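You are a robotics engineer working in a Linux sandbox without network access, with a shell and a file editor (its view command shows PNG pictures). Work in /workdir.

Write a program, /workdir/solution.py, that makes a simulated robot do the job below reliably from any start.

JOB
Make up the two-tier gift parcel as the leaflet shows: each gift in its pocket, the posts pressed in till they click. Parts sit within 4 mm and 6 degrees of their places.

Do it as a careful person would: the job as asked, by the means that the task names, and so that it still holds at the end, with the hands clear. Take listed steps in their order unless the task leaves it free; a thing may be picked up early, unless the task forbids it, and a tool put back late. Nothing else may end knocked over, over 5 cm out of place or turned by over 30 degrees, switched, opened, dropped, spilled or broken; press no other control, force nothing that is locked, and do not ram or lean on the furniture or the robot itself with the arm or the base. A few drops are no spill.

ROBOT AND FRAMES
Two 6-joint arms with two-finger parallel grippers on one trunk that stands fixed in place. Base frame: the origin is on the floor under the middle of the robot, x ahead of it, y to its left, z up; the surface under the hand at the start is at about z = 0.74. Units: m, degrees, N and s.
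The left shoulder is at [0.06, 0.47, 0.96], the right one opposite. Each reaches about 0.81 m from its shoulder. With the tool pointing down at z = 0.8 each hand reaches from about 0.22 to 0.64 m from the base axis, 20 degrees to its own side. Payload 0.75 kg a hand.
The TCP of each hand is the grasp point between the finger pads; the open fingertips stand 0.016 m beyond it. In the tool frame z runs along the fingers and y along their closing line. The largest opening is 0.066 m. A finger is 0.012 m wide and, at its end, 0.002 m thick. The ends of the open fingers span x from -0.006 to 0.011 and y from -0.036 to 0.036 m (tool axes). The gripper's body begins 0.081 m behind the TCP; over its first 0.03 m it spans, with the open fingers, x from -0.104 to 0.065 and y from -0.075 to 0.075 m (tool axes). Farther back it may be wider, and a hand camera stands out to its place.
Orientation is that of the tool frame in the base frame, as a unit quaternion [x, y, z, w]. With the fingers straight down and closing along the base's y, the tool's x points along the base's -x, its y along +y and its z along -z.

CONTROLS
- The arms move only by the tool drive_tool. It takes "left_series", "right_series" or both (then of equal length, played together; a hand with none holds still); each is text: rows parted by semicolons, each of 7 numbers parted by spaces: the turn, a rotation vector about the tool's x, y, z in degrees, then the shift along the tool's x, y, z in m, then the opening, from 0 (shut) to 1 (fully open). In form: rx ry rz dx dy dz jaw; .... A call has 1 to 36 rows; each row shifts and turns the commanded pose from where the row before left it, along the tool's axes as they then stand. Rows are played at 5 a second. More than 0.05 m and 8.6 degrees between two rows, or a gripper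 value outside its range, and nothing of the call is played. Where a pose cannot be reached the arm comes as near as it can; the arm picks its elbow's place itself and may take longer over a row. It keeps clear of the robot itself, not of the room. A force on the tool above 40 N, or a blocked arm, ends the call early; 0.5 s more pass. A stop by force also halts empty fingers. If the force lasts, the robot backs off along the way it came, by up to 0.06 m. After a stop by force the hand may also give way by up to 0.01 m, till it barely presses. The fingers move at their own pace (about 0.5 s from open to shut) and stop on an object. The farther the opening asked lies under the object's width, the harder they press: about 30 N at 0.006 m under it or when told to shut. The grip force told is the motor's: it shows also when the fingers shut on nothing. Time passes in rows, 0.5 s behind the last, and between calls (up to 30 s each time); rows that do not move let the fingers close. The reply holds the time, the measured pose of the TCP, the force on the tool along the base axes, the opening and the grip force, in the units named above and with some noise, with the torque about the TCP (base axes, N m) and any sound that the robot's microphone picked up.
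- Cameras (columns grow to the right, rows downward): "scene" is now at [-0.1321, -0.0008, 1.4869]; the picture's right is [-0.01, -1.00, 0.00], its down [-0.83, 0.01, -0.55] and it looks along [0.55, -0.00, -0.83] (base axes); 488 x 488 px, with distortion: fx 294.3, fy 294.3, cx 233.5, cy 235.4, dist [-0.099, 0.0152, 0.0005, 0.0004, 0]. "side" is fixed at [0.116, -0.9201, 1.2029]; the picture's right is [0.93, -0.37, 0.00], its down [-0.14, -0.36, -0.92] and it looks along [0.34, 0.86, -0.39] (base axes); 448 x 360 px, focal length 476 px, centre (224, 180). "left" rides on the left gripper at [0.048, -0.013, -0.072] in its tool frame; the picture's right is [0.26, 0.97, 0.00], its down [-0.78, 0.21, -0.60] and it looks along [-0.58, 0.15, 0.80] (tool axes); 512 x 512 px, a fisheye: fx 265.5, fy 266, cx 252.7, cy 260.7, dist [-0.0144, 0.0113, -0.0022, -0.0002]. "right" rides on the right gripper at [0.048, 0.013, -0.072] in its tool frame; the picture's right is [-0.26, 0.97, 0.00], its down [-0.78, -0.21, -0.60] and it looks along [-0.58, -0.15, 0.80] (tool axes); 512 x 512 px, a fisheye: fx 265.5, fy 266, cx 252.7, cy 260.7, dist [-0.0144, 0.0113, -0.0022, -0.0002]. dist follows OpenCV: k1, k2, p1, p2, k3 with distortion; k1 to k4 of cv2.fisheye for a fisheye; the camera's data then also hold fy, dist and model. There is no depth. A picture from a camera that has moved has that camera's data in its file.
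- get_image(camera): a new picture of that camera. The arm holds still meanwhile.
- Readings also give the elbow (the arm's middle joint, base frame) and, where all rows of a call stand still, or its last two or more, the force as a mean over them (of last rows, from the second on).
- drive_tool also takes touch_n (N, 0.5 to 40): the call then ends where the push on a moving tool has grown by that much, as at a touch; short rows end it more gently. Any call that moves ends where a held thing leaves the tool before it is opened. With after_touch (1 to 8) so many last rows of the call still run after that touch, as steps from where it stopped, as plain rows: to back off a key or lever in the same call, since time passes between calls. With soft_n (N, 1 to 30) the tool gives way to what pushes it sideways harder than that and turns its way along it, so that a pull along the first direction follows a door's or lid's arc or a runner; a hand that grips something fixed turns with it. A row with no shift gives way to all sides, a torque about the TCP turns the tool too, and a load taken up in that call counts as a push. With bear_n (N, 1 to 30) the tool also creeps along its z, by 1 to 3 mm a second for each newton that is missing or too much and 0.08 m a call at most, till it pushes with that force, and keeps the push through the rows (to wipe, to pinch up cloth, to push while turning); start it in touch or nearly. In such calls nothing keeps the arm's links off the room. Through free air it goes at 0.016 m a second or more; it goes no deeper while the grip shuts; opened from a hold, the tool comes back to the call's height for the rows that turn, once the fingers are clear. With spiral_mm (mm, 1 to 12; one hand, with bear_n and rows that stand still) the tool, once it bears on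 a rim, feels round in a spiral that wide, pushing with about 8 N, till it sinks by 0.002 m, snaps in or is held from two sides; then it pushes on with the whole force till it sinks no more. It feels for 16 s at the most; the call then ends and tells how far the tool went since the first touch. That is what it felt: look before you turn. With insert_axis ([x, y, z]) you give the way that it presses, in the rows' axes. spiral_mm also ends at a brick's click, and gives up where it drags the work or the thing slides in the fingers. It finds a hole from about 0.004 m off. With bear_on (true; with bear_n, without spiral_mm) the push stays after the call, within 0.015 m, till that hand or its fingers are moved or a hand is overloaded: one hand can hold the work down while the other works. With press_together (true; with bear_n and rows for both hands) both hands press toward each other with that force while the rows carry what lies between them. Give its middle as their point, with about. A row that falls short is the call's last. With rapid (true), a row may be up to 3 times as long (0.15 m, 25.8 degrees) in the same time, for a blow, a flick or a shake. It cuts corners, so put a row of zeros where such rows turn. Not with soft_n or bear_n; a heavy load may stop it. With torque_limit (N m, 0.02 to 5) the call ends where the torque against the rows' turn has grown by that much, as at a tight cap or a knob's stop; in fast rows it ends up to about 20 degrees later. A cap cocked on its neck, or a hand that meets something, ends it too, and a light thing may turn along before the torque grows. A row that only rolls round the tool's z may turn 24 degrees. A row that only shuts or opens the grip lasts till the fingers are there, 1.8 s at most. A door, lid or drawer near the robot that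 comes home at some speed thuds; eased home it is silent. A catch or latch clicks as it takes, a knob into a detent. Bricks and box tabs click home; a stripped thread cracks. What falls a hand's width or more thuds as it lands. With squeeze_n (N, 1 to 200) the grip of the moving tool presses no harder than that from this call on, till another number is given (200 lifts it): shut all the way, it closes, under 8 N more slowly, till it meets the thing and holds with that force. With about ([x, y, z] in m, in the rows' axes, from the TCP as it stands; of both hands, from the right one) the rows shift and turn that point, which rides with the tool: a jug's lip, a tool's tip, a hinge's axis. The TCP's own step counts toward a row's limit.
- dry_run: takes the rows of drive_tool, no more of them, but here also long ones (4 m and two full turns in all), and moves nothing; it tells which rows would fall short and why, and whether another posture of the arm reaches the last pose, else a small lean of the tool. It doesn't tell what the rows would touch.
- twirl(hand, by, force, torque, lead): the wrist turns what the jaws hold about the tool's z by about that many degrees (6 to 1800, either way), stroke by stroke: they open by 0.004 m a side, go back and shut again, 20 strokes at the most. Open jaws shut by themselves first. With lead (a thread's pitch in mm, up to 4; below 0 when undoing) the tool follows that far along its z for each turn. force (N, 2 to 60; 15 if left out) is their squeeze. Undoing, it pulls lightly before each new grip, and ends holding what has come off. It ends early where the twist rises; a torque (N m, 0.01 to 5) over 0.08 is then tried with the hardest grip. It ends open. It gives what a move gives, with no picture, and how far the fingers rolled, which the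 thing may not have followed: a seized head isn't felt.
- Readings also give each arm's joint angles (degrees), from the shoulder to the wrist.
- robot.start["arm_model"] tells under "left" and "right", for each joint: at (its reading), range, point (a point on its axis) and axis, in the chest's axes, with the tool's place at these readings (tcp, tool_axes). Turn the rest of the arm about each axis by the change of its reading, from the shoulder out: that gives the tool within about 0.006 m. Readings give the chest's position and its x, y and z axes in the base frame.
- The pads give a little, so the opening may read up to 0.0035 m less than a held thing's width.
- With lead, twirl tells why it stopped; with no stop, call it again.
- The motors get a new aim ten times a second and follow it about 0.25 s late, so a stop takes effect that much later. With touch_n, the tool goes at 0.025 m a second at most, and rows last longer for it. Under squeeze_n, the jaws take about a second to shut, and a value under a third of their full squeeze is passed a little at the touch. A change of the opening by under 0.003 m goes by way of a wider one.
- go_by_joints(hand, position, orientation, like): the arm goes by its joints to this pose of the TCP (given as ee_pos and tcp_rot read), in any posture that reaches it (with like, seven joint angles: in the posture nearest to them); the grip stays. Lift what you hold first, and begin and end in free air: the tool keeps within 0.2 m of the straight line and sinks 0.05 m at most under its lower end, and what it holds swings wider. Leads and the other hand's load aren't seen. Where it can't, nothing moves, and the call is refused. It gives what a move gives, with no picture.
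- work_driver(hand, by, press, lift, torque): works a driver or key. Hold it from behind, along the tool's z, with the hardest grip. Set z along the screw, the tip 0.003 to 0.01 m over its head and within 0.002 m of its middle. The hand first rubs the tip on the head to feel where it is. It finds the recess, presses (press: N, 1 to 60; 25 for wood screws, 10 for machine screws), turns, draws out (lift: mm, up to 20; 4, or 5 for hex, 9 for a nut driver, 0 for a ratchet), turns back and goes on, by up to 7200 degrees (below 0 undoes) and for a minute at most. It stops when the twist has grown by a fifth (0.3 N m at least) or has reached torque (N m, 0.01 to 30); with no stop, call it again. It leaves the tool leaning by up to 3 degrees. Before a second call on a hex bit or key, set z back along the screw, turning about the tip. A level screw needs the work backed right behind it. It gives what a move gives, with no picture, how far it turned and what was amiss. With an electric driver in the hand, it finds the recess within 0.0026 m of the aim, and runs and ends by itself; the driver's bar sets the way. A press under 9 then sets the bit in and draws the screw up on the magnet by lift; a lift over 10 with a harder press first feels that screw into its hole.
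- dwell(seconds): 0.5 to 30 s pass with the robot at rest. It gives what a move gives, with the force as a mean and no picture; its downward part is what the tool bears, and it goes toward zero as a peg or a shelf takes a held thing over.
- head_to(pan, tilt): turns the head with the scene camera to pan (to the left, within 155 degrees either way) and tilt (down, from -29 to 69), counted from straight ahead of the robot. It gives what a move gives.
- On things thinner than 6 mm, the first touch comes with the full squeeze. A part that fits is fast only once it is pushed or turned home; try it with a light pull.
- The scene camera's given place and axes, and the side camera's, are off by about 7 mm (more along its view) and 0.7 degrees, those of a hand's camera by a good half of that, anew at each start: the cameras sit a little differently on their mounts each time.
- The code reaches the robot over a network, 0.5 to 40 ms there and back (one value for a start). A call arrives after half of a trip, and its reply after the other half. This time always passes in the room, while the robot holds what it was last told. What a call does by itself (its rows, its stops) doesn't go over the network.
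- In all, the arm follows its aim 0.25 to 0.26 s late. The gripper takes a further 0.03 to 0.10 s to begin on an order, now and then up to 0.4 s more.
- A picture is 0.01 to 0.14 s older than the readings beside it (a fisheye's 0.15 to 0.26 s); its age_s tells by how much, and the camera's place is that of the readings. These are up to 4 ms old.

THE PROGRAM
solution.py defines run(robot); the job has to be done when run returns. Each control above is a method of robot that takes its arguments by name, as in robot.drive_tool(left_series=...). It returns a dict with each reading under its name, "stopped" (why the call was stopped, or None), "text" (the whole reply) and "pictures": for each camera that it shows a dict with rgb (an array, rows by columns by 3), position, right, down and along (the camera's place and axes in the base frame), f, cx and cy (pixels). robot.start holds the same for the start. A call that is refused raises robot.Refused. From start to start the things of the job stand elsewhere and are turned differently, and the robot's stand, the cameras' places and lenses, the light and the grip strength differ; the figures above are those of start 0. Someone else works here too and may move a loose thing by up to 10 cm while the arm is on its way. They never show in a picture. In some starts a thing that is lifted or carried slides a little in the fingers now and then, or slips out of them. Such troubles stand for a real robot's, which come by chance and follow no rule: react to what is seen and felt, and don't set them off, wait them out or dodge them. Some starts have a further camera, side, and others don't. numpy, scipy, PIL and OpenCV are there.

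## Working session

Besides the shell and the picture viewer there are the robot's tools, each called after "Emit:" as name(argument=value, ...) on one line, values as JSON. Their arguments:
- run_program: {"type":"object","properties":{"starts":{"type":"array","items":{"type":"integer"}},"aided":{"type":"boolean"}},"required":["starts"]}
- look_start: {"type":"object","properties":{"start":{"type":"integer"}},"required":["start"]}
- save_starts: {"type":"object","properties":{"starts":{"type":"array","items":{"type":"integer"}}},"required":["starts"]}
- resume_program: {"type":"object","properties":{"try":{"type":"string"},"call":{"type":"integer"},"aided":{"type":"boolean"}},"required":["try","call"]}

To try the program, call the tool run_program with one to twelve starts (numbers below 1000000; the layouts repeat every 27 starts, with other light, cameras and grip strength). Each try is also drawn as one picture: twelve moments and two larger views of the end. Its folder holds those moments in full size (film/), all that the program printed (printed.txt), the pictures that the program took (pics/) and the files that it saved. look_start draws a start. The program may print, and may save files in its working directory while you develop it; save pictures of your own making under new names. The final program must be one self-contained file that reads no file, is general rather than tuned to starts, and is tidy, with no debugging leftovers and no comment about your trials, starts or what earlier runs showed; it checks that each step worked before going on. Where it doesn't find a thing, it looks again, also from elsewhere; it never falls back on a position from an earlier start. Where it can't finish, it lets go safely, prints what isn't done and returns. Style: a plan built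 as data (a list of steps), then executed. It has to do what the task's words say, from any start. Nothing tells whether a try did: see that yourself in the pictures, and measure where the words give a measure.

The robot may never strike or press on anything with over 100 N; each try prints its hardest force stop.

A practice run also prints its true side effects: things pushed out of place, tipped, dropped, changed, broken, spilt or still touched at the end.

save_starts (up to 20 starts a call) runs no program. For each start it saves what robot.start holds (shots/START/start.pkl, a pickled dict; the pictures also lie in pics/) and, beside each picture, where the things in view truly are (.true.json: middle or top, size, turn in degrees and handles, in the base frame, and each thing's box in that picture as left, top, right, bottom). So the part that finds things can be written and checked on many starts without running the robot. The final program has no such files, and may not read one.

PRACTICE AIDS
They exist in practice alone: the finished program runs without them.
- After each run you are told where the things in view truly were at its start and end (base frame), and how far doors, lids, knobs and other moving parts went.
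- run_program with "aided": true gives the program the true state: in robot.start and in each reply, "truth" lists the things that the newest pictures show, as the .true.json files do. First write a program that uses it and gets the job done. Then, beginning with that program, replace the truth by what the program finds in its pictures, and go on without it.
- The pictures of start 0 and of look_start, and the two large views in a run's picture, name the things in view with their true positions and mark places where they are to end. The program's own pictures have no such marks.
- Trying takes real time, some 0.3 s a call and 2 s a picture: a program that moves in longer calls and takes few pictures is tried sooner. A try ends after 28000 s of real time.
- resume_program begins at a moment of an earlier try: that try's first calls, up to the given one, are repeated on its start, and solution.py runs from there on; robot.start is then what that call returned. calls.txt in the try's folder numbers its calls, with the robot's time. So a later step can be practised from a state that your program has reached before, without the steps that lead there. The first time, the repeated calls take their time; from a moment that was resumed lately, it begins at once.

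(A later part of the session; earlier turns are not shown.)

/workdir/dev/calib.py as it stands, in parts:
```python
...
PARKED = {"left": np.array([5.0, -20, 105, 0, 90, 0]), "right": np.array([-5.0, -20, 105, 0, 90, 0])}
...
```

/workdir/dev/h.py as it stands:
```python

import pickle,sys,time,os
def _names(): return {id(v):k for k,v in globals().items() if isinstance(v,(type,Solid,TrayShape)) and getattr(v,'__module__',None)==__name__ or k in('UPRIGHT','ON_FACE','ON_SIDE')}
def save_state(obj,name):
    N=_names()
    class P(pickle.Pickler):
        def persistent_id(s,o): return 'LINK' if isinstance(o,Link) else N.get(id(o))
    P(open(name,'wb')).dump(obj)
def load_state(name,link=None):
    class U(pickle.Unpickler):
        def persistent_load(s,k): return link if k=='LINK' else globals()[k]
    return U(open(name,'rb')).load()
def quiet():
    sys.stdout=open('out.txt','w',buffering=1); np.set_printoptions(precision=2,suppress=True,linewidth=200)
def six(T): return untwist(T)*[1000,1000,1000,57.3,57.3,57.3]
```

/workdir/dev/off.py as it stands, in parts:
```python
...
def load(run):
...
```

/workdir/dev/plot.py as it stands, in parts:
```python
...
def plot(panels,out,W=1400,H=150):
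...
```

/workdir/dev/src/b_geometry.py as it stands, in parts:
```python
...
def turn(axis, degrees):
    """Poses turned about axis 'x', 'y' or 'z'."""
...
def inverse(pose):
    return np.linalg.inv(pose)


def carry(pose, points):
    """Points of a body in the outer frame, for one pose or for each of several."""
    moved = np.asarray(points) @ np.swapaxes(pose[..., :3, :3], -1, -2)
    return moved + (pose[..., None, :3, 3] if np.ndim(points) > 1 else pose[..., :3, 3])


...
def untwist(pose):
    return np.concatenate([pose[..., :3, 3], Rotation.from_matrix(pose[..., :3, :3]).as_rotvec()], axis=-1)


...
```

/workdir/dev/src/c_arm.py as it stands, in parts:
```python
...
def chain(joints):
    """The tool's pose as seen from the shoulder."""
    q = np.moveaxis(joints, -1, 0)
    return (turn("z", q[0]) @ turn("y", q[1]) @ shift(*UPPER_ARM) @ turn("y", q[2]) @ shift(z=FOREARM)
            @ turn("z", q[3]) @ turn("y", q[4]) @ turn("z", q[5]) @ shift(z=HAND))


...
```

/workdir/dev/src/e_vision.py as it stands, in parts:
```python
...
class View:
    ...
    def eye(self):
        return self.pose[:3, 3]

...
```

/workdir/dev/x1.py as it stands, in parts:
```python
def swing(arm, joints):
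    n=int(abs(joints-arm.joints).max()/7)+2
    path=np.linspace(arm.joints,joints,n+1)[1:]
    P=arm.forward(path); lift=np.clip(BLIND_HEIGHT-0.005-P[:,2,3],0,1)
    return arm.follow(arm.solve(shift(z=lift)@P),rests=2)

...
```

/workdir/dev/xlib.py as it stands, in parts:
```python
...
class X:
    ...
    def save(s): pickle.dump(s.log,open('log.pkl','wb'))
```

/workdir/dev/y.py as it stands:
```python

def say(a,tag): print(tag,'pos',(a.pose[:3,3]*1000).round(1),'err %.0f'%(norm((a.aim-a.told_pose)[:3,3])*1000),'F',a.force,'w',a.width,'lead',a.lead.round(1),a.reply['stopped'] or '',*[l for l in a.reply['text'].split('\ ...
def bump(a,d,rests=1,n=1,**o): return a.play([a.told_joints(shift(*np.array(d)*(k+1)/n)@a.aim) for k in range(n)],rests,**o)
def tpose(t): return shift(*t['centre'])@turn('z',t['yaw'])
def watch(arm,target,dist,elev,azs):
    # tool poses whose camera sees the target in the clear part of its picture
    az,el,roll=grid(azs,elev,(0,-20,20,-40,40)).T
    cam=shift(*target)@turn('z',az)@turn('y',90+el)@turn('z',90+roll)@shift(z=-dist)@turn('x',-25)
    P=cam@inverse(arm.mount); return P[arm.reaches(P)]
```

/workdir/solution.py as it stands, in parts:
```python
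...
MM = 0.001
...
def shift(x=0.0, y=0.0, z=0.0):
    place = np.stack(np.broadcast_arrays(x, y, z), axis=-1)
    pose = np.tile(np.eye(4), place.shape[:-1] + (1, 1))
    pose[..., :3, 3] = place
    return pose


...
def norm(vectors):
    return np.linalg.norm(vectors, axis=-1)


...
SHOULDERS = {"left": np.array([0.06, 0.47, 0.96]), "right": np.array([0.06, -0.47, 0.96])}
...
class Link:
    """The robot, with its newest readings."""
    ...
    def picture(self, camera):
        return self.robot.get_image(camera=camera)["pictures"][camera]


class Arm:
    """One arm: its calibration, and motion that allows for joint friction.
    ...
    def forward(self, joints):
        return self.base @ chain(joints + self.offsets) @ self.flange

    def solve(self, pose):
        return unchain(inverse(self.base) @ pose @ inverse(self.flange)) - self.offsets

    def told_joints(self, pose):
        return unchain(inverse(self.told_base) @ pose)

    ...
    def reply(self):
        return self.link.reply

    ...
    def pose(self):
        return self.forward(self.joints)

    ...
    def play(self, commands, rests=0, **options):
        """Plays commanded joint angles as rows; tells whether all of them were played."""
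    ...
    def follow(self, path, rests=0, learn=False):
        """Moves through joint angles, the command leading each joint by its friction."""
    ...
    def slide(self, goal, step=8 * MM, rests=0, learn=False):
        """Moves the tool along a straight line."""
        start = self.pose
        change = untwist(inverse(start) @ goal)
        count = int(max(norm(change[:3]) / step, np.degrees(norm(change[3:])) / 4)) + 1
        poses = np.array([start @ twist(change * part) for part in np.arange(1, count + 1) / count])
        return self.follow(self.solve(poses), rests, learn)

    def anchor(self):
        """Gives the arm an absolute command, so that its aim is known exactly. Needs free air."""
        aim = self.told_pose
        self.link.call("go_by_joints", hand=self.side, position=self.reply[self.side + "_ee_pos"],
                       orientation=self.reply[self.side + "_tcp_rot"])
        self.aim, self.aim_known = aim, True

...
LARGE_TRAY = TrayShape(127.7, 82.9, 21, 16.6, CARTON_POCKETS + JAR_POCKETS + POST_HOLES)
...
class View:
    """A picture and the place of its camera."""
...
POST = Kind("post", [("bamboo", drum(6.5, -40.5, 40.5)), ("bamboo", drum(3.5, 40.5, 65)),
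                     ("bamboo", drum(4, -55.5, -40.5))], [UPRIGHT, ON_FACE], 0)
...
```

```bash
cd /workdir/dev; cat plot.py | head -30; cat > v4.py <<'EOF'
from off import *
def jac(q):
    P=chain(q); J=[]
    for i in range(6):
        Q=chain(q+np.eye(6)[i]*.01); J.append(np.r_[Q[:3,3]-P[:3,3],untwist(Q@inverse(P))[3:]]/np.radians(.01))
    return np.array(J)
for f in sorted(glob.glob('/workdir/runs/023*/d.npy')):
    D=np.load(f); q=D[:,3:9]; L=D[:,9:15]-q; tau=-np.array([jac(a)@w for a,w in zip(q,D[:,15:21])])
    for ia in(0,1):
      for ip in range(5):
        m=(D[:,0]==ia)&(D[:,1]==ip); o=''
        for j in range(6):
            k,b=np.polyfit(L[m,j],tau[m,j],1); o+=' | K%5.2f 0@%5.2f r%.2f [%5.2f %5.2f]'%(k,-b/k,np.std(tau[m,j]-k*L[m,j]-b),L[m,j].min(),L[m,j].max())
        print(ia,ip,o)
EOF
python v4.py
```

```text
import numpy as np, cv2
COL=[(200,0,0),(0,0,220),(0,150,0),(0,140,255),(160,0,160),(0,0,0)]
def plot(panels,out,W=1400,H=150):
    ims=[]
    for name,series in panels:
        im=np.full((H,W,3),255,np.uint8); lo=min(np.min(s) for s in series); hi=max(np.max(s) for s in series)+1e-9
        for s,c in zip(series,COL):
            pts=np.c_[np.linspace(60,W-5,len(s)),H-6-(np.array(s)-lo)/(hi-lo)*(H-12)].astype(np.int32)
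            cv2.polylines(im,[pts],False,c,1,cv2.LINE_AA)
            for p in pts: cv2.circle(im,tuple(map(int,p)),1,c,-1)
        for t,y in(('%.2f'%hi,12),(name,H//2),('%.2f'%lo,H-4)): cv2.putText(im,t,(1,y),0,0.4,(0,0,0))
        im[-1]=0; ims.append(im)
    cv2.imwrite(out,np.vstack(ims))
0 0  | K 0.37 0@ 0.02 r0.16 [-0.17  0.24] | K-0.06 0@-2.88 r0.36 [-2.15  0.12] | K 3.42 0@-0.33 r0.70 [-1.07  0.34] | K 0.21 0@-0.05 r0.09 [-0.54  0.47] | K-2.15 0@ 0.05 r0.67 [-0.47  0.50] | K 0.02 0@-0.05 r0.03 [-0.28  0.60]
0 1  | K 0.24 0@-0.08 r0.28 [-0.18  0.23] | K-0.31 0@-2.04 r0.50 [-2.63  0.14] | K 3.62 0@-0.42 r0.95 [-1.20  0.31] | K 0.39 0@-0.11 r0.10 [-0.35  0.35] | K-3.35 0@-0.00 r0.88 [-0.43  0.62] | K 0.06 0@-0.06 r0.02 [-0.33  0.48]
0 2  | K 3.77 0@ 0.07 r0.32 [-0.17  0.25] | K-0.18 0@-2.73 r0.66 [-2.99 -0.10] | K 3.38 0@-0.39 r1.18 [-1.17  0.23] | K-0.05 0@-0.53 r0.13 [-0.54  0.21] | K-3.03 0@ 0.04 r1.18 [-0.43  0.71] | K 0.01 0@-0.38 r0.02 [-0.25  0.39]
0 3  | K-0.58 0@-0.12 r0.44 [-0.19  0.17] | K-0.18 0@-2.98 r0.55 [-3.18 -0.15] | K 3.64 0@-0.36 r1.20 [-1.24  0.23] | K 0.21 0@-0.04 r0.11 [-0.38  0.45] | K-2.94 0@-0.12 r1.31 [-0.60  0.41] | K 0.01 0@-1.29 r0.03 [-0.28  0.46]
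0 4  | K 1.67 0@ 0.02 r0.33 [-0.23  0.23] | K 0.22 0@-0.72 r0.70 [-3.23 -0.19] | K 2.21 0@-0.41 r1.25 [-1.26  0.31] | K 0.09 0@ 0.10 r0.07 [-0.40  0.48] | K-0.94 0@-0.15 r1.08 [-0.69  0.61] | K 0.06 0@-0.05 r0.03 [-0.69  0.27]
1 0  | K 0.41 0@ 0.04 r0.16 [-0.25  0.38] | K-0.03 0@-6.74 r0.30 [-2.08  0.24] | K 2.96 0@-0.30 r0.77 [-1.03  0.25] | K 0.17 0@-0.04 r0.12 [-0.34  0.33] | K-1.78 0@-0.01 r0.58 [-0.56  0.59] | K 0.07 0@ 0.08 r0.03 [-0.54  0.61]
1 1  | K 0.97 0@ 0.02 r0.20 [-0.23  0.20] | K-0.11 0@-3.72 r0.50 [-2.91 -0.05] | K 3.36 0@-0.27 r1.33 [-1.01  0.25] | K 0.22 0@ 0.01 r0.10 [-0.34  0.49] | K-2.04 0@-0.09 r1.09 [-0.60  0.50] | K 0.01 0@-0.24 r0.02 [-0.46  0.35]
1 2  | K 2.54 0@ 0.05 r0.43 [-0.23  0.31] | K-0.03 0@-7.60 r0.67 [-2.96 -0.18] | K 2.98 0@-0.39 r1.26 [-1.16  0.24] | K 0.19 0@ 0.14 r0.14 [-0.54  0.29] | K-2.89 0@-0.02 r1.11 [-0.53  0.44] | K 0.05 0@-0.05 r0.02 [-0.40  0.39]
1 3  | K-0.68 0@ 0.05 r0.36 [-0.31  0.21] | K-0.02 0@-13.50 r0.59 [-3.01 -0.18] | K 2.14 0@-0.41 r1.37 [-1.07  0.17] | K 0.28 0@-0.01 r0.13 [-0.19  0.57] | K-1.17 0@-0.10 r1.19 [-0.90  0.50] | K 0.02 0@-0.42 r0.03 [-0.55  0.43]
1 4  | K 2.52 0@ 0.00 r0.31 [-0.20  0.22] | K-0.03 0@-10.79 r0.71 [-3.36 -0.29] | K 3.14 0@-0.33 r1.29 [-1.11  0.36] | K 0.01 0@-1.34 r0.07 [-0.55  0.47] | K-1.77 0@-0.21 r1.15 [-0.82  0.55] | K-0.01 0@-0.23 r0.03 [-0.48  0.30]
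0 0  | K 0.38 0@-0.01 r0.22 [-0.24  0.27] | K-0.24 0@-1.69 r0.34 [-2.31  0.19] | K 3.92 0@-0.37 r0.70 [-1.11  0.43] | K 0.31 0@-0.03 r0.11 [-0.34  0.32] | K-3.09 0@ 0.11 r0.56 [-0.37  0.52] | K 0.04 0@-0.08 r0.03 [-0.40  0.56]
0 1  | K 0.90 0@ 0.10 r0.21 [-0.22  0.24] | K-0.49 0@-1.88 r0.48 [-2.83 -0.14] | K 3.63 0@-0.29 r1.27 [-1.01  0.46] | K 0.29 0@-0.05 r0.10 [-0.52  0.33] | K-2.90 0@-0.02 r1.07 [-0.53  0.56] | K 0.02 0@ 0.12 r0.02 [-0.50  0.49]
0 2  | K 3.11 0@ 0.01 r0.31 [-0.22  0.26] | K-0.21 0@-3.30 r0.69 [-3.24 -0.07] | K 2.60 0@-0.18 r1.27 [-1.07  0.76] | K 0.14 0@ 0.10 r0.12 [-0.55  0.30] | K-2.36 0@-0.19 r1.20 [-0.77  0.52] | K 0.01 0@-0.49 r0.03 [-0.31  0.39]
0 3  | K-1.06 0@-0.09 r0.43 [-0.22  0.22] | K-0.37 0@-2.49 r0.71 [-3.10  0.01] | K 3.09 0@-0.28 r1.79 [-1.46  0.32] | K 0.17 0@-0.17 r0.11 [-0.48  0.50] | K-1.25 0@-0.48 r1.60 [-0.52  0.42] | K 0.01 0@-1.12 r0.03 [-0.35  0.56]
0 4  | K 1.93 0@-0.03 r0.46 [-0.19  0.19] | K-0.01 0@-70.10 r0.84 [-3.46 -0.28] | K 2.77 0@ 0.01 r1.14 [-1.11  0.64] | K 0.17 0@-0.01 r0.09 [-0.39  0.37] | K-2.56 0@-0.48 r1.10 [-0.93  0.28] | K 0.04 0@-0.01 r0.03 [-0.44  0.42]
1 0  | K 0.31 0@-0.10 r0.21 [-0.26  0.21] | K-0.06 0@-3.39 r0.36 [-2.27  0.29] | K 3.18 0@-0.35 r0.59 [-1.10  0.51] | K 0.32 0@-0.11 r0.11 [-0.38  0.30] | K-1.87 0@ 0.09 r0.56 [-0.65  0.67] | K 0.03 0@-0.26 r0.02 [-0.52  0.40]
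1 1  | K 1.05 0@-0.02 r0.29 [-0.18  0.25] | K-0.15 0@-2.50 r0.62 [-2.90 -0.02] | K 3.67 0@-0.39 r1.04 [-1.17  0.26] | K 0.44 0@ 0.03 r0.14 [-0.18  0.34] | K-2.68 0@-0.01 r1.11 [-0.37  0.40] | K 0.06 0@ 0.02 r0.03 [-0.39  0.42]
1 2  | K 3.58 0@ 0.04 r0.39 [-0.20  0.26] | K-0.18 0@-2.88 r0.74 [-3.09 -0.06] | K 2.86 0@-0.22 r1.56 [-0.97  0.41] | K 0.27 0@-0.03 r0.10 [-0.56  0.19] | K-1.56 0@-0.19 r1.40 [-0.71  0.47] | K 0.03 0@ 0.13 r0.02 [-0.22  0.59]
1 3  | K-0.52 0@-0.25 r0.39 [-0.30  0.27] | K 0.08 0@ 3.42 r0.68 [-3.16 -0.09] | K 3.27 0@-0.38 r1.23 [-1.03  0.03] | K 0.30 0@ 0.07 r0.14 [-0.22  0.59] | K-0.96 0@-0.28 r1.18 [-0.55  0.39] | K 0.07 0@-0.13 r0.03 [-0.69  0.71]
1 4  | K 2.64 0@ 0.01 r0.31 [-0.20  0.24] | K 0.15 0@ 0.53 r0.74 [-3.40 -0.22] | K 3.58 0@-0.26 r1.00 [-0.93  0.30] | K 0.05 0@-0.05 r0.09 [-0.58  0.60] | K-2.42 0@-0.21 r0.99 [-0.56  0.40] | K 0.05 0@-0.07 r0.04 [-0.49  0.50]
```

```bash
cd /workdir/dev; cat > v5.py <<'EOF'
from off import *
from plot import plot
D=np.load('/workdir/runs/023_start10/d.npy'); D=D[(D[:,0]==1)&(D[:,1]>0)&(D[:,1]<4)]; q=D[:,3:9]; c=D[:,9:15]; L=c-q
q0=np.array([q[D[:,1]==p][0] for p in D[:,1]])
F=carry(turn('z',-q[:,0].mean()),D[:,15:18]);M=carry(turn('z',-q[:,0].mean()),D[:,18:21])
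plot([('q%d'%(j+1),[(q-q0)[:,j],(c-q0)[:,j],L[:,j]]) for j in range(6)]+[('F rtz',list(F.T)),('M',list(M.T))],'/workdir/tmp/m.png',1200,125)
EOF
python v5.py
```

```text
(no output)
```

View /workdir/tmp/m.png

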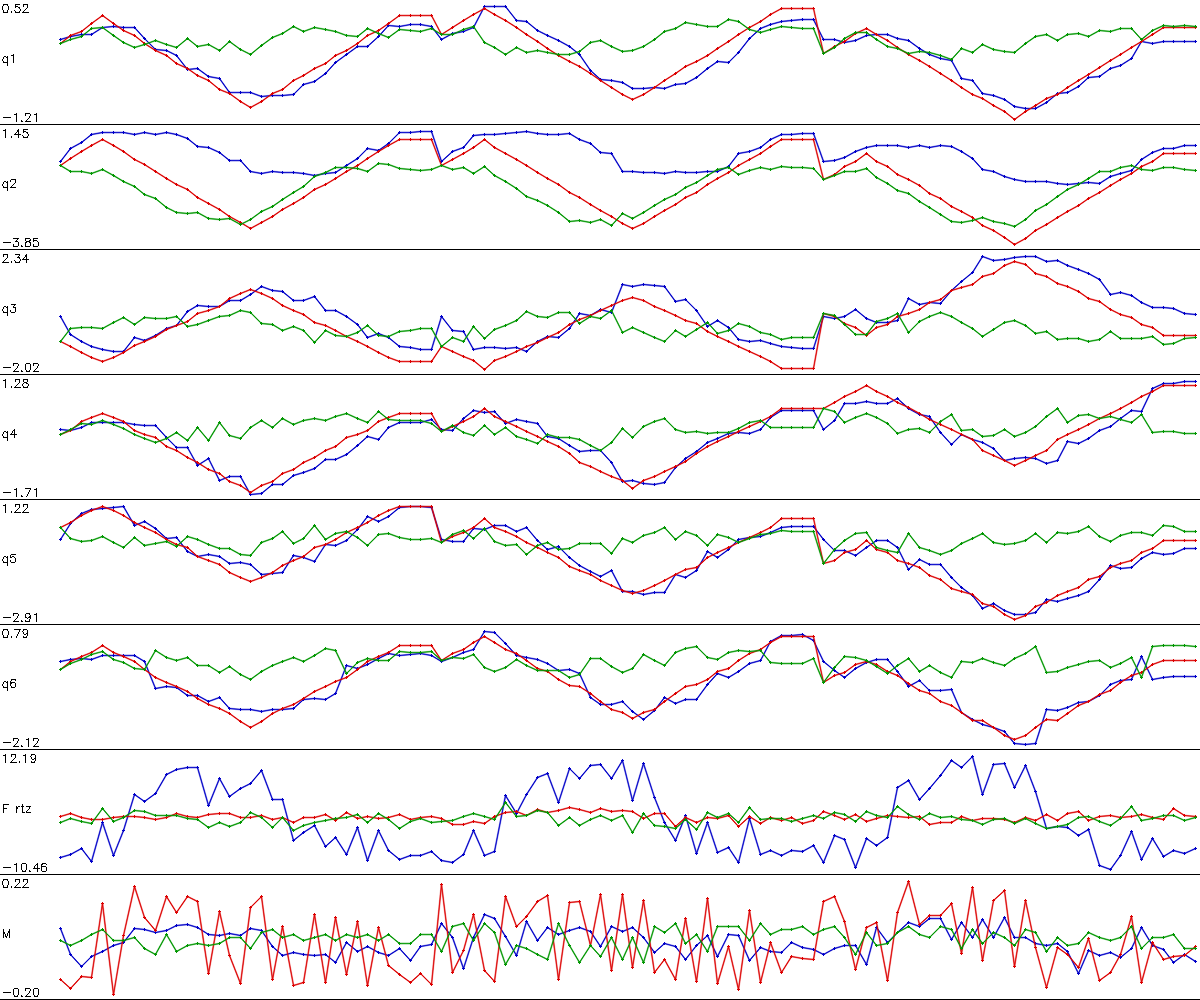

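```bash
cd /workdir/dev; cat > x4.py <<'EOF'
def run(robot):
    quiet(); link=Link(robot); rng=np.random.default_rng(int(abs(link.reply['left_ee_pos'][0])*1e4)); D=[]
    arms=[Arm(link,s) for s in SHOULDERS]
    for a in arms: a.anchor(); swing(a,PARKED[a.side])
    for ia,a in enumerate(arms):
      for ip,(r,t,s) in enumerate(((.55,0,0),(.58,12,10),(.63,22,-10),(.68,35,5))):
        for mode,use in enumerate(([0,4],[3,4],[0,3,4],[0,2],[0,2,3,4])):
          for rep in range(2):
            P=shift(*a.shoulder)@turn('z',(-65,65)[ia]+rng.normal()*2)@shift(r+rng.normal()*.003,0,-.055)@turn('y',180-t)@turn('x',s)@turn('z',20)
            goal=P[:3,3]-[0,0,.06]; tip=carry(inverse(P),goal)
            def land(q):
                p,p2=carry(a.forward(np.array([q,q+[0,.1,0,0,0,0]])),tip); return (p+(p2-p)*(goal[2]-p[2])/(p2-p)[2]-goal)[:2]*1000
            qg=a.solve(P); swing(a,a.solve(shift(z=.03)@P)); a.follow(np.linspace(a.joints,qg-[0,.45,0,0,0,0],6)[1:],1,True)
            E=[]; mid=(a.lead_up+a.lead_down)/2; half=(a.lead_up-a.lead_down)/2
            for k in range(8):
                q=a.joints; e=land(q); E.append(norm(e))
                if norm(e)<.35: break
                J=np.array([(land(q+np.eye(6)[j]*.05)-e)/.05 for j in use]).T
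                d=np.zeros(6); W=np.array([.5,1,.6,1,1,1])[use]; d[use]=-W*(np.linalg.pinv(J*W)@e)
                L=a.lead; L=np.where(d>0.03,np.maximum(L,mid+.3*half),np.where(d<-0.03,np.minimum(L,mid-.3*half),L)); L[1]=a.lead_up[1]-.6
                if 2 not in use: L[2]=mid[2]
                a.play(q+L+.8*d,1)
            e0=land(a.joints); h=(carry(a.pose,tip)-goal)[2]*1000
            q=a.joints; c=q+mid; c[1]=q[1]+a.lead_up[1]-.3
            a.play(np.linspace(c,c+[0,.3+h/10,0,0,0,0],5),1)
            e1=land(a.joints); R=turn('z',-q[0])[:2,:2]
            D.append(np.r_[ia,ip,mode,len(E),E[0],R@e0,R@(e1-e0),h,(carry(a.pose,tip)-goal)[2]*1000,a.joints-q]); print(mode,np.array(E),D[-1][5:])
      swing(a,PARKED[a.side])
    np.save('d.npy',D)
EOF
cat src/[a-f]_*.py calib.py x1.py h.py y.py x4.py > ../solution.py
```

```text
(no output)
```

Emit:
run_program(starts=[48], aided=true)

```text
start 48: the program ran to its end; ended at 777 s after 634 calls; force stops 0; side effects: none; picture: runs/024_start48/film.png
truly, at the start (base frame, m): large rattan tray middle [0.484, 0.006, 0.756], turned -92.0 degrees; tea carton middle [0.634, 0.12, 0.778], turned 171.0 degrees; coffee carton middle [0.436, 0.235, 0.786], turned 51.0 degrees; date carton middle [0.617, 0.364, 0.786], turned -4.0 degrees; small jam jar middle [0.631, 0.285, 0.776], turned 17.0 degrees; small honey jar middle [0.564, 0.492, 0.768], turned -99.0 degrees; small jam jar middle [0.302, 0.073, 0.768], turned -16.0 degrees; small honey jar middle [0.362, 0.494, 0.768], turned -44.0 degrees; small rattan tray middle [0.387, -0.3, 0.764], turned -90.0 degrees; sweet carton middle [0.318, -0.093, 0.767], turned 22.0 degrees; sweet carton middle [0.319, 0.148, 0.767], turned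 -145.0 degrees; sweet carton middle [0.487, 0.377, 0.775], turned 20.0 degrees; sweet carton middle [0.543, 0.355, 0.775], turned -29.0 degrees; sweet carton middle [0.686, 0.49, 0.767], turned -103.0 degrees; greeting sign middle [0.507, -0.395, 0.771], turned -90.0 degrees; rattan arch middle [0.602, -0.3, 0.8], turned -90.0 degrees
truly, at the end (base frame, m): large rattan tray middle [0.484, 0.006, 0.756], turned -92.0 degrees; tea carton middle [0.634, 0.12, 0.778], turned 171.0 degrees; coffee carton middle [0.436, 0.235, 0.786], turned 51.0 degrees; date carton middle [0.617, 0.364, 0.786], turned -4.0 degrees; small jam jar middle [0.631, 0.285, 0.776], turned 17.0 degrees; small honey jar middle [0.564, 0.492, 0.768], turned -99.0 degrees; small jam jar middle [0.302, 0.073, 0.768], turned -16.0 degrees; small honey jar middle [0.362, 0.494, 0.768], turned -44.0 degrees; small rattan tray middle [0.387, -0.3, 0.764], turned -90.0 degrees; sweet carton middle [0.318, -0.093, 0.767], turned 22.0 degrees; sweet carton middle [0.319, 0.148, 0.767], turned -145.0 degrees; sweet carton middle [0.487, 0.377, 0.775], turned 20.0 degrees; sweet carton middle [0.543, 0.355, 0.775], turned -29.0 degrees; sweet carton middle [0.686, 0.49, 0.767], turned -103.0 degrees; greeting sign middle [0.507, -0.395, 0.771], turned -90.0 degrees; rattan arch middle [0.602, -0.3, 0.8], turned -90.0 degrees
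```

```bash
cd /workdir/dev; cat > v4.py <<'EOF'
from off import *
D=np.vstack([np.load(f) for f in glob.glob('/workdir/runs/'+sys.argv[1]+'*/d.npy')])
for m in np.unique(D[:,2]):
    d=D[D[:,2]==m]; print(m,'n %.1f first %.2f'%(d[:,3].mean(),d[:,4].mean()),'aligned rms',np.sqrt((d[:,5:7]**2).mean(0)),'drop mean',d[:,7:9].mean(0),'sd',d[:,7:9].std(0),'h',d[:,9:11].mean(0),d[:,9:11].std(0),'dq',d[:,11:].mean(0),d[:,11:].std(0))
EOF
python v4.py 024; head -20 ../runs/024*/out.txt | cut -c1-110
```

```text
0.0 n 5.6 first 0.83 aligned rms [0.27 0.18] drop mean [ 0.2  -0.09] sd [0.52 0.29] h [ 0.5  -3.26] [3.06 2.12] dq [-0.01  0.31  0.09  0.01 -0.12 -0.01] [0.03 0.18 0.23 0.11 0.23 0.1 ]
1.0 n 4.9 first 0.72 aligned rms [0.63 0.42] drop mean [ 0.16 -0.16] sd [0.48 0.47] h [-0.37 -3.87] [2.32 2.05] dq [ 0.    0.25  0.16 -0.06 -0.18  0.02] [0.03 0.29 0.3  0.12 0.28 0.1 ]
2.0 n 5.8 first 0.65 aligned rms [0.78 0.37] drop mean [ 0.04 -0.18] sd [0.65 0.36] h [-1.87 -3.84] [2.88 2.16] dq [-0.01  0.13  0.13 -0.02 -0.13  0.02] [0.03 0.19 0.2  0.1  0.23 0.1 ]
3.0 n 5.4 first 0.72 aligned rms [0.67 0.24] drop mean [ 0.04 -0.22] sd [0.57 0.36] h [-0.77 -3.2 ] [3.3  1.98] dq [-0.    0.2   0.07 -0.05 -0.07  0.  ] [0.03 0.26 0.18 0.1  0.16 0.13]
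4.0 n 5.8 first 0.83 aligned rms [0.56 0.33] drop mean [-0.09 -0.08] sd [0.41 0.42] h [-0.87 -4.17] [4.36 2.79] dq [-0.    0.31  0.   -0.02  0.02 -0.01] [0.03 0.24 0.21 0.11 0.23 0.07]
0 [0.34] [-0.06  0.34  1.12 -0.6   4.9  -2.1  -0.03  0.71  0.02 -0.06 -0.27  0.06]
0 [0.93 0.91 0.78 0.48 0.47 0.5  0.49 0.36] [-0.13 -0.16 -0.25 -0.52  1.5  -1.5   0.    0.25  0.11 -0.12 -0.04
1 [1.15 1.17 0.92 0.85 1.23 0.72 0.98 0.3 ] [-0.28 -0.11 -0.42 -0.68  2.2  -0.8  -0.01  0.2   0.2  -0.13 -0.09
1 [0.67 0.94 0.78 0.3 ] [-0.28  0.09 -0.22  0.03 -3.9  -4.2  -0.03  0.11 -0.15  0.07  0.18 -0.04]
2 [0.57 0.51 0.72 0.73 0.66 0.64 2.25 0.37] [-0.67 -0.26 -0.63 -0.47 -4.4  -6.9  -0.    0.01  0.47 -0.1  -0.27
2 [0.74 0.7  1.61 1.79 1.78 1.16 0.85 0.33] [-0.16  0.29 -0.77 -0.47 -3.3  -4.4   0.03  0.3  -0.33 -0.18  0.46
3 [0.67 1.09 1.61 0.4  0.41 0.41 1.23 2.45] [-0.21  0.16  0.43 -0.22  1.8  -0.3  -0.02  0.06  0.29 -0.   -0.35
3 [0.79 1.34 0.66 0.72 1.29 2.02 0.23] [ 0.17  0.15  0.46 -0.52  0.   -3.1   0.04  0.25  0.14 -0.2  -0.22  0.0
4 [0.72 0.63 1.17 1.53 1.42 0.12] [-0.07  0.09  0.15 -0.25  1.6  -1.   -0.04  0.29 -0.04  0.02  0.   -0.04]
4 [0.41 1.   0.52 0.71 0.81 0.84 0.74 1.44] [-0.99  0.05  0.37 -0.23  2.8  -2.19 -0.04  0.63 -0.21  0.04  0.09
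0 [1.48 3.13 1.25 1.25 0.32] [ 0.31 -0.08  0.24 -0.16 -0.4  -2.3  -0.04  0.31 -0.23  0.07  0.15 -0.23]
0 [0.44 1.96 0.5  0.41 0.46 0.56 0.6  0.51] [ 0.21 -0.05  0.11  0.47  4.2  -1.4  -0.04  0.57 -0.05  0.2   0.02
1 [0.93 1.   0.62 1.57 0.24] [-0.24  0.05  0.87  0.09 -2.3  -2.6  -0.02 -0.03  0.12  0.06 -0.32  0.  ]
1 [0.32] [-0.02 -0.32  0.31  0.11  3.   -4.99 -0.01  0.96 -0.3   0.06  0.22 -0.06]
2 [0.2] [ 0.07  0.19 -1.1  -0.39 -0.7  -5.6  -0.    0.32  0.3  -0.09 -0.01  0.16]
2 [0.86 0.17] [-0.01 -0.17  0.96  0.29  2.1   0.4  -0.04  0.14  0.07  0.14 -0.29 -0.03]
3 [0.54 0.83 0.48 0.28] [ 0.17 -0.22 -0.32 -0.41  4.   -2.8  -0.05  0.66  0.03  0.02  0.03 -0.07]
3 [0.38 0.27] [ 0.27  0.06  0.71  0.07  0.2  -0.2   0.01  0.17 -0.23  0.    0.04 -0.09]
4 [0.48 1.21 0.84 0.59 0.64 0.65 0.53 0.4 ] [ 0.14 -0.14 -0.5  -0.17 -0.7  -4.3  -0.    0.37 -0.03 -0.03  0.15
4 [1.18 1.91 1.59 0.72 0.72 0.69 0.59 0.59] [-0.08  0.46 -0.1   0.91  3.2  -5.3  -0.01  0.76  0.14  0.23 -0.1 
```

```bash
cd /workdir/dev; cat >> y.py <<'EOF'
def drop(a,P,h=.02,over=.002):
    # P: tool pose at the moment of entry
    q=a.solve(P); k=np.degrees(1/norm((P[:3,3]-a.shoulder)[:2])); e=np.eye(6)[1]*k
    a.follow(np.r_[np.linspace(a.solve(shift(z=h)@P),q-e*.004,5),np.linspace(q-e*.004,q+e*over,4)[1:]],1)
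EOF
cat > x4.py <<'EOF'
def run(robot):
    quiet(); link=Link(robot)
    arms,poses,V,held,T=load_state('/workdir/runs/020_start10/state.pkl',link); b,a=arms; V=[]
    held=shift(.0024,0,.029)@turn('y',180)
    tip=lambda: str(carry(inverse(T)@a.pose@held,[0,0,-.0535])*1000-[112,7,0])
    for off in((3,0),(0,3),(-3,0),(0,-3),(0,0)):
        H=shift(*carry(T,np.array([112+off[0],7+off[1],82.5])*MM))@turn('z',45)@turn('y',180)@shift(x=-.0024)
        a.slide(shift(z=.03)@H,rests=1); say(a,'up'+tip())
        if not a.aim_known: a.anchor()
        V.append((View(link.picture('right'),a),[(POST,a.pose@held)]))
        drop(a,H); say(a,str(off)+tip())
        if off!=(0,0):
            a.play([],5,bear_n=4,spiral_mm=5); say(a,'spiral'+tip()); print(a.reply['t'],a.reply.get('the right tool went since the first touch'))
    for k in range(12):
        a.play(a.told_joints(a.aim)+[0,.3,.13,0,0,0],2); say(a,tip())
        if a.reply['stopped']: break
    print(a.reply['text'])
    v=View(link.picture('right'),a); V.append((v,[(POST,a.pose@held),(LARGE_TRAY,T)]))
    save_state((arms,poses,V,held,T),'state.pkl')
EOF
cat src/[a-f]_*.py calib.py x1.py h.py y.py x4.py > ../solution.py
```

```text
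(no output)
```

Emit:
resume_program(try="020_start10", call=66)

```text
start 10: the program ran to its end; ended at 260 s after 33 calls; force stops 0; side effects: parcel post0 is still touched; picture: runs/025_start10/film.png
truly, at the start (base frame, m): large rattan tray middle [0.436, 0.006, 0.756], turned -91.0 degrees; tea carton middle [0.722, 0.337, 0.778], turned -40.0 degrees; coffee carton middle [0.407, 0.509, 0.778], turned -114.0 degrees; date carton middle [0.559, 0.491, 0.778], turned -125.0 degrees; small jam jar middle [0.304, 0.432, 0.776], turned -113.0 degrees; small honey jar middle [0.576, 0.183, 0.776], turned -64.0 degrees; small jam jar middle [0.408, 0.304, 0.776], turned -85.0 degrees; small honey jar middle [0.398, 0.227, 0.776], turned -7.0 degrees; small rattan tray middle [0.337, -0.3, 0.764], turned -90.0 degrees; sweet carton middle [0.422, 0.386, 0.775], turned -88.0 degrees; sweet carton middle [0.589, -0.063, 0.767], turned -87.0 degrees; sweet carton middle [0.638, 0.256, 0.767], turned 137.0 degrees; sweet carton middle [0.475, 0.207, 0.775], turned 74.0 degrees; sweet carton middle [0.493, 0.322, 0.775], turned 125.0 degrees; greeting sign middle [0.457, -0.395, 0.771], turned -90.0 degrees; rattan arch middle [0.552, -0.3, 0.8], turned -90.0 degrees
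truly, at the end (base frame, m): large rattan tray middle [0.461, -0.038, 0.756], turned -95.0 degrees; tea carton middle [0.722, 0.337, 0.778], turned -40.0 degrees; coffee carton middle [0.407, 0.509, 0.778], turned -114.0 degrees; date carton middle [0.559, 0.491, 0.778], turned -125.0 degrees; small jam jar middle [0.304, 0.432, 0.776], turned -113.0 degrees; small honey jar middle [0.576, 0.183, 0.776], turned -64.0 degrees; small jam jar middle [0.408, 0.304, 0.776], turned -85.0 degrees; small honey jar middle [0.398, 0.227, 0.776], turned -7.0 degrees; small rattan tray middle [0.343, -0.332, 0.764], turned -91.0 degrees; sweet carton middle [0.422, 0.386, 0.775], turned -88.0 degrees; sweet carton middle [0.589, -0.063, 0.767], turned -87.0 degrees; sweet carton middle [0.638, 0.256, 0.767], turned 137.0 degrees; sweet carton middle [0.475, 0.207, 0.775], turned 74.0 degrees; sweet carton middle [0.493, 0.322, 0.775], turned 125.0 degrees; greeting sign middle [0.462, -0.43, 0.771], turned -91.0 degrees; rattan arch middle [0.561, -0.337, 0.8], turned -91.0 degrees
```

```bash
cd /workdir; cat runs/025*/out.txt | grep -v '^left\|^right\|^chest' | cut -c1-260
```

```text
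up[ 3.35 -0.15 28.36] pos [ 442.6 -108.7  872.3] err 31 F [ 0.6  0.5 -3.1] w 0.0126 lead [-0.2 -2.9 -0.6  0.   0.1 -0. ] 
(3, 0)[ 2.68 -1.1  -1.69] pos [ 441.7 -108.5  842.3] err 2 F [-4.1 -3.1  4. ] w 0.0126 lead [-0.2  0.  -0.2  0.  -0.  -0.2] 
spiral[  0.42   1.15 -15.48] pos [ 443.7 -106.3  828.5] err 0 F [-1.4 -0.4  1. ] w 0.0126 lead [0. 0. 0. 0. 0. 0.] stopped in row 5 (right hand): it sank and bears again, or is held from two sides; the commanded pose is now the measured one heard: snap
175.3 [0.0021, 0.0024, -0.0139]
up[-0.9   4.93 33.05] pos [ 447.3 -105.5  877. ] err 26 F [ 0.9  2.  -7.5] w 0.0129 lead [-0.  -2.3 -0.7 -0.3  0.4  0.3] 
(0, 3)[ 3.41  1.03 -8.55] pos [ 444.2 -108.3  835.4] err 9 F [-3.6 -4.5 -1.3] w 0.0128 lead [ 0.1 -0.6 -0.5  0.3  0.1  0.2] 
spiral[ 10.89   6.33 -15.55] pos [ 450.  -116.3  828.4] err 19 F [5.1 7.5 2.5] w 0.0128 lead [ 1.4 -0.9 -1.3 -0.3  1.1  1.8] 
197.7 [0.0053, -0.0087, -0.0005]
up[13.51  7.87 19.55] pos [ 451.  -118.5  863.5] err 44 F [ 1.4  1.  -7.1] w 0.0128 lead [ 1.9 -2.7 -2.7 -0.   1.5  1.8] 
(-3, 0)[12.9   7.06 -8.46] pos [ 449.5 -118.5  835.5] err 20 F [ 1.5 -0.3  0.2] w 0.0126 lead [ 1.8  0.4 -2.4  0.2  1.4  1.5] 
spiral[ 22.51  11.79 -15.54] pos [ 454.9 -128.   828.3] err 33 F [-0.2  1.3 -0.9] w 0.0125 lead [ 3.1 -0.  -2.9 -0.1  1.9  3.2] 
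220.1 [0.0055, -0.0092, -0.0007]
up[30.13 13.27 18.43] pos [ 456.5 -134.9  862.3] err 54 F [ 2.2 -0.1 -6.8] w 0.0127 lead [ 3.6 -2.6 -3.1 -0.   1.4  3.3] 
(0, -3)[ 27.81  12.76 -10.57] pos [ 455.4 -133.5  833.3] err 35 F [-2.7 -3.4 -1.1] w 0.0124 lead [ 3.5  0.3 -2.5  0.1  1.4  3.3] 
spiral[ 38.3   16.39 -15.7 ] pos [ 459.1 -144.3  828.2] err 47 F [8.7 8.7 1.9] w 0.0123 lead [ 4.8  0.6 -4.2 -0.2  2.7  5.1] 
241.9 [0.003, -0.0106, -0.0005]
up[44.23 20.85 23.53] pos [ 463.3 -149.7  867.4] err 62 F [ 4.9  4.2 -5.6] w 0.0127 lead [ 5.2 -0.6 -5.8 -0.1  2.5  4.7] 
(0, 0)[ 43.42  19.07 -11.02] pos [ 461.5 -149.1  832.8] err 50 F [-6.2 -5.1 -1.9] w 0.0123 lead [ 5.   1.7 -5.2  0.1  2.6  4.6] 
[ 44.21  18.44 -13.3 ] pos [ 461.1 -149.6  830.5] err 49 F [-2.1 -1.9 -0.4] w 0.0122 lead [ 5.   1.7 -5.1  0.1  2.6  4.7] 
[ 44.43  17.84 -14.77] pos [ 460.8 -149.6  829. ] err 49 F [-0.4 -0.4 -0.4] w 0.0122 lead [ 5.   1.8 -4.8  0.   2.5  4.8] 
[ 44.69  17.91 -15.28] pos [ 460.7 -150.   828.5] err 48 F [-1.7 -1.3  4.4] w 0.0122 lead [ 5.   2.1 -4.9  0.1  2.7  4.8] 
[ 44.74  17.75 -15.27] pos [ 460.7 -149.9  828.5] err 47 F [-2.2 -2.2  6.4] w 0.0122 lead [ 5.1  2.3 -4.6  0.   2.5  4.8] 
[ 45.08  18.04 -15.31] pos [ 460.7 -149.9  828.5] err 47 F [ 2.3  1.6 10.9] w 0.0122 lead [ 4.9  2.6 -4.4  0.4  2.4  4.4] 
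[ 45.07  18.03 -15.31] pos [ 460.7 -149.9  828.5] err 47 F [-1.  -1.1 12.7] w 0.0122 lead [ 4.9  2.9 -4.2  0.4  2.4  4.4] 
[ 44.86  18.14 -15.51] pos [ 460.7 -149.9  828.3] err 47 F [ 2.9  1.5 17.1] w 0.0122 lead [ 4.9  3.2 -4.3  0.4  2.6  4.4] 
[ 44.87  18.04 -15.61] pos [ 460.6 -149.9  828.2] err 47 F [ 1.9  0.9 16.8] w 0.0122 lead [ 4.9  3.5 -4.1  0.4  2.6  4.4] 
[ 45.51  17.67 -18.21] pos [ 460.2 -150.5  825.6] err 48 F [-0.9 -1.6 14.8] w 0.0122 lead [ 4.9  3.7 -4.3  0.4  3.   4.4] 
[ 45.51  17.67 -18.31] pos [ 460.2 -150.5  825.5] err 48 F [ 2.8  1.4 16.3] w 0.0122 lead [ 4.9  4.  -4.2  0.4  2.9  4.4] 
[ 45.79  17.61 -19.81] pos [ 460.1 -150.6  824. ] err 49 F [ 4.7  2.7 17.1] w 0.0122 lead [ 4.9  4.1 -4.1  0.5  3.   4.1] 
[ 46.75  16.25 -23.65] pos [ 459.4 -151.1  820.1] err 48 F [ 3.3  2.1 17.1] w 0.0123 lead [ 4.9  3.8 -3.7  0.4  2.7  4.5] 
t: 260.2
head pan, tilt: [0.0, 48.1]
```

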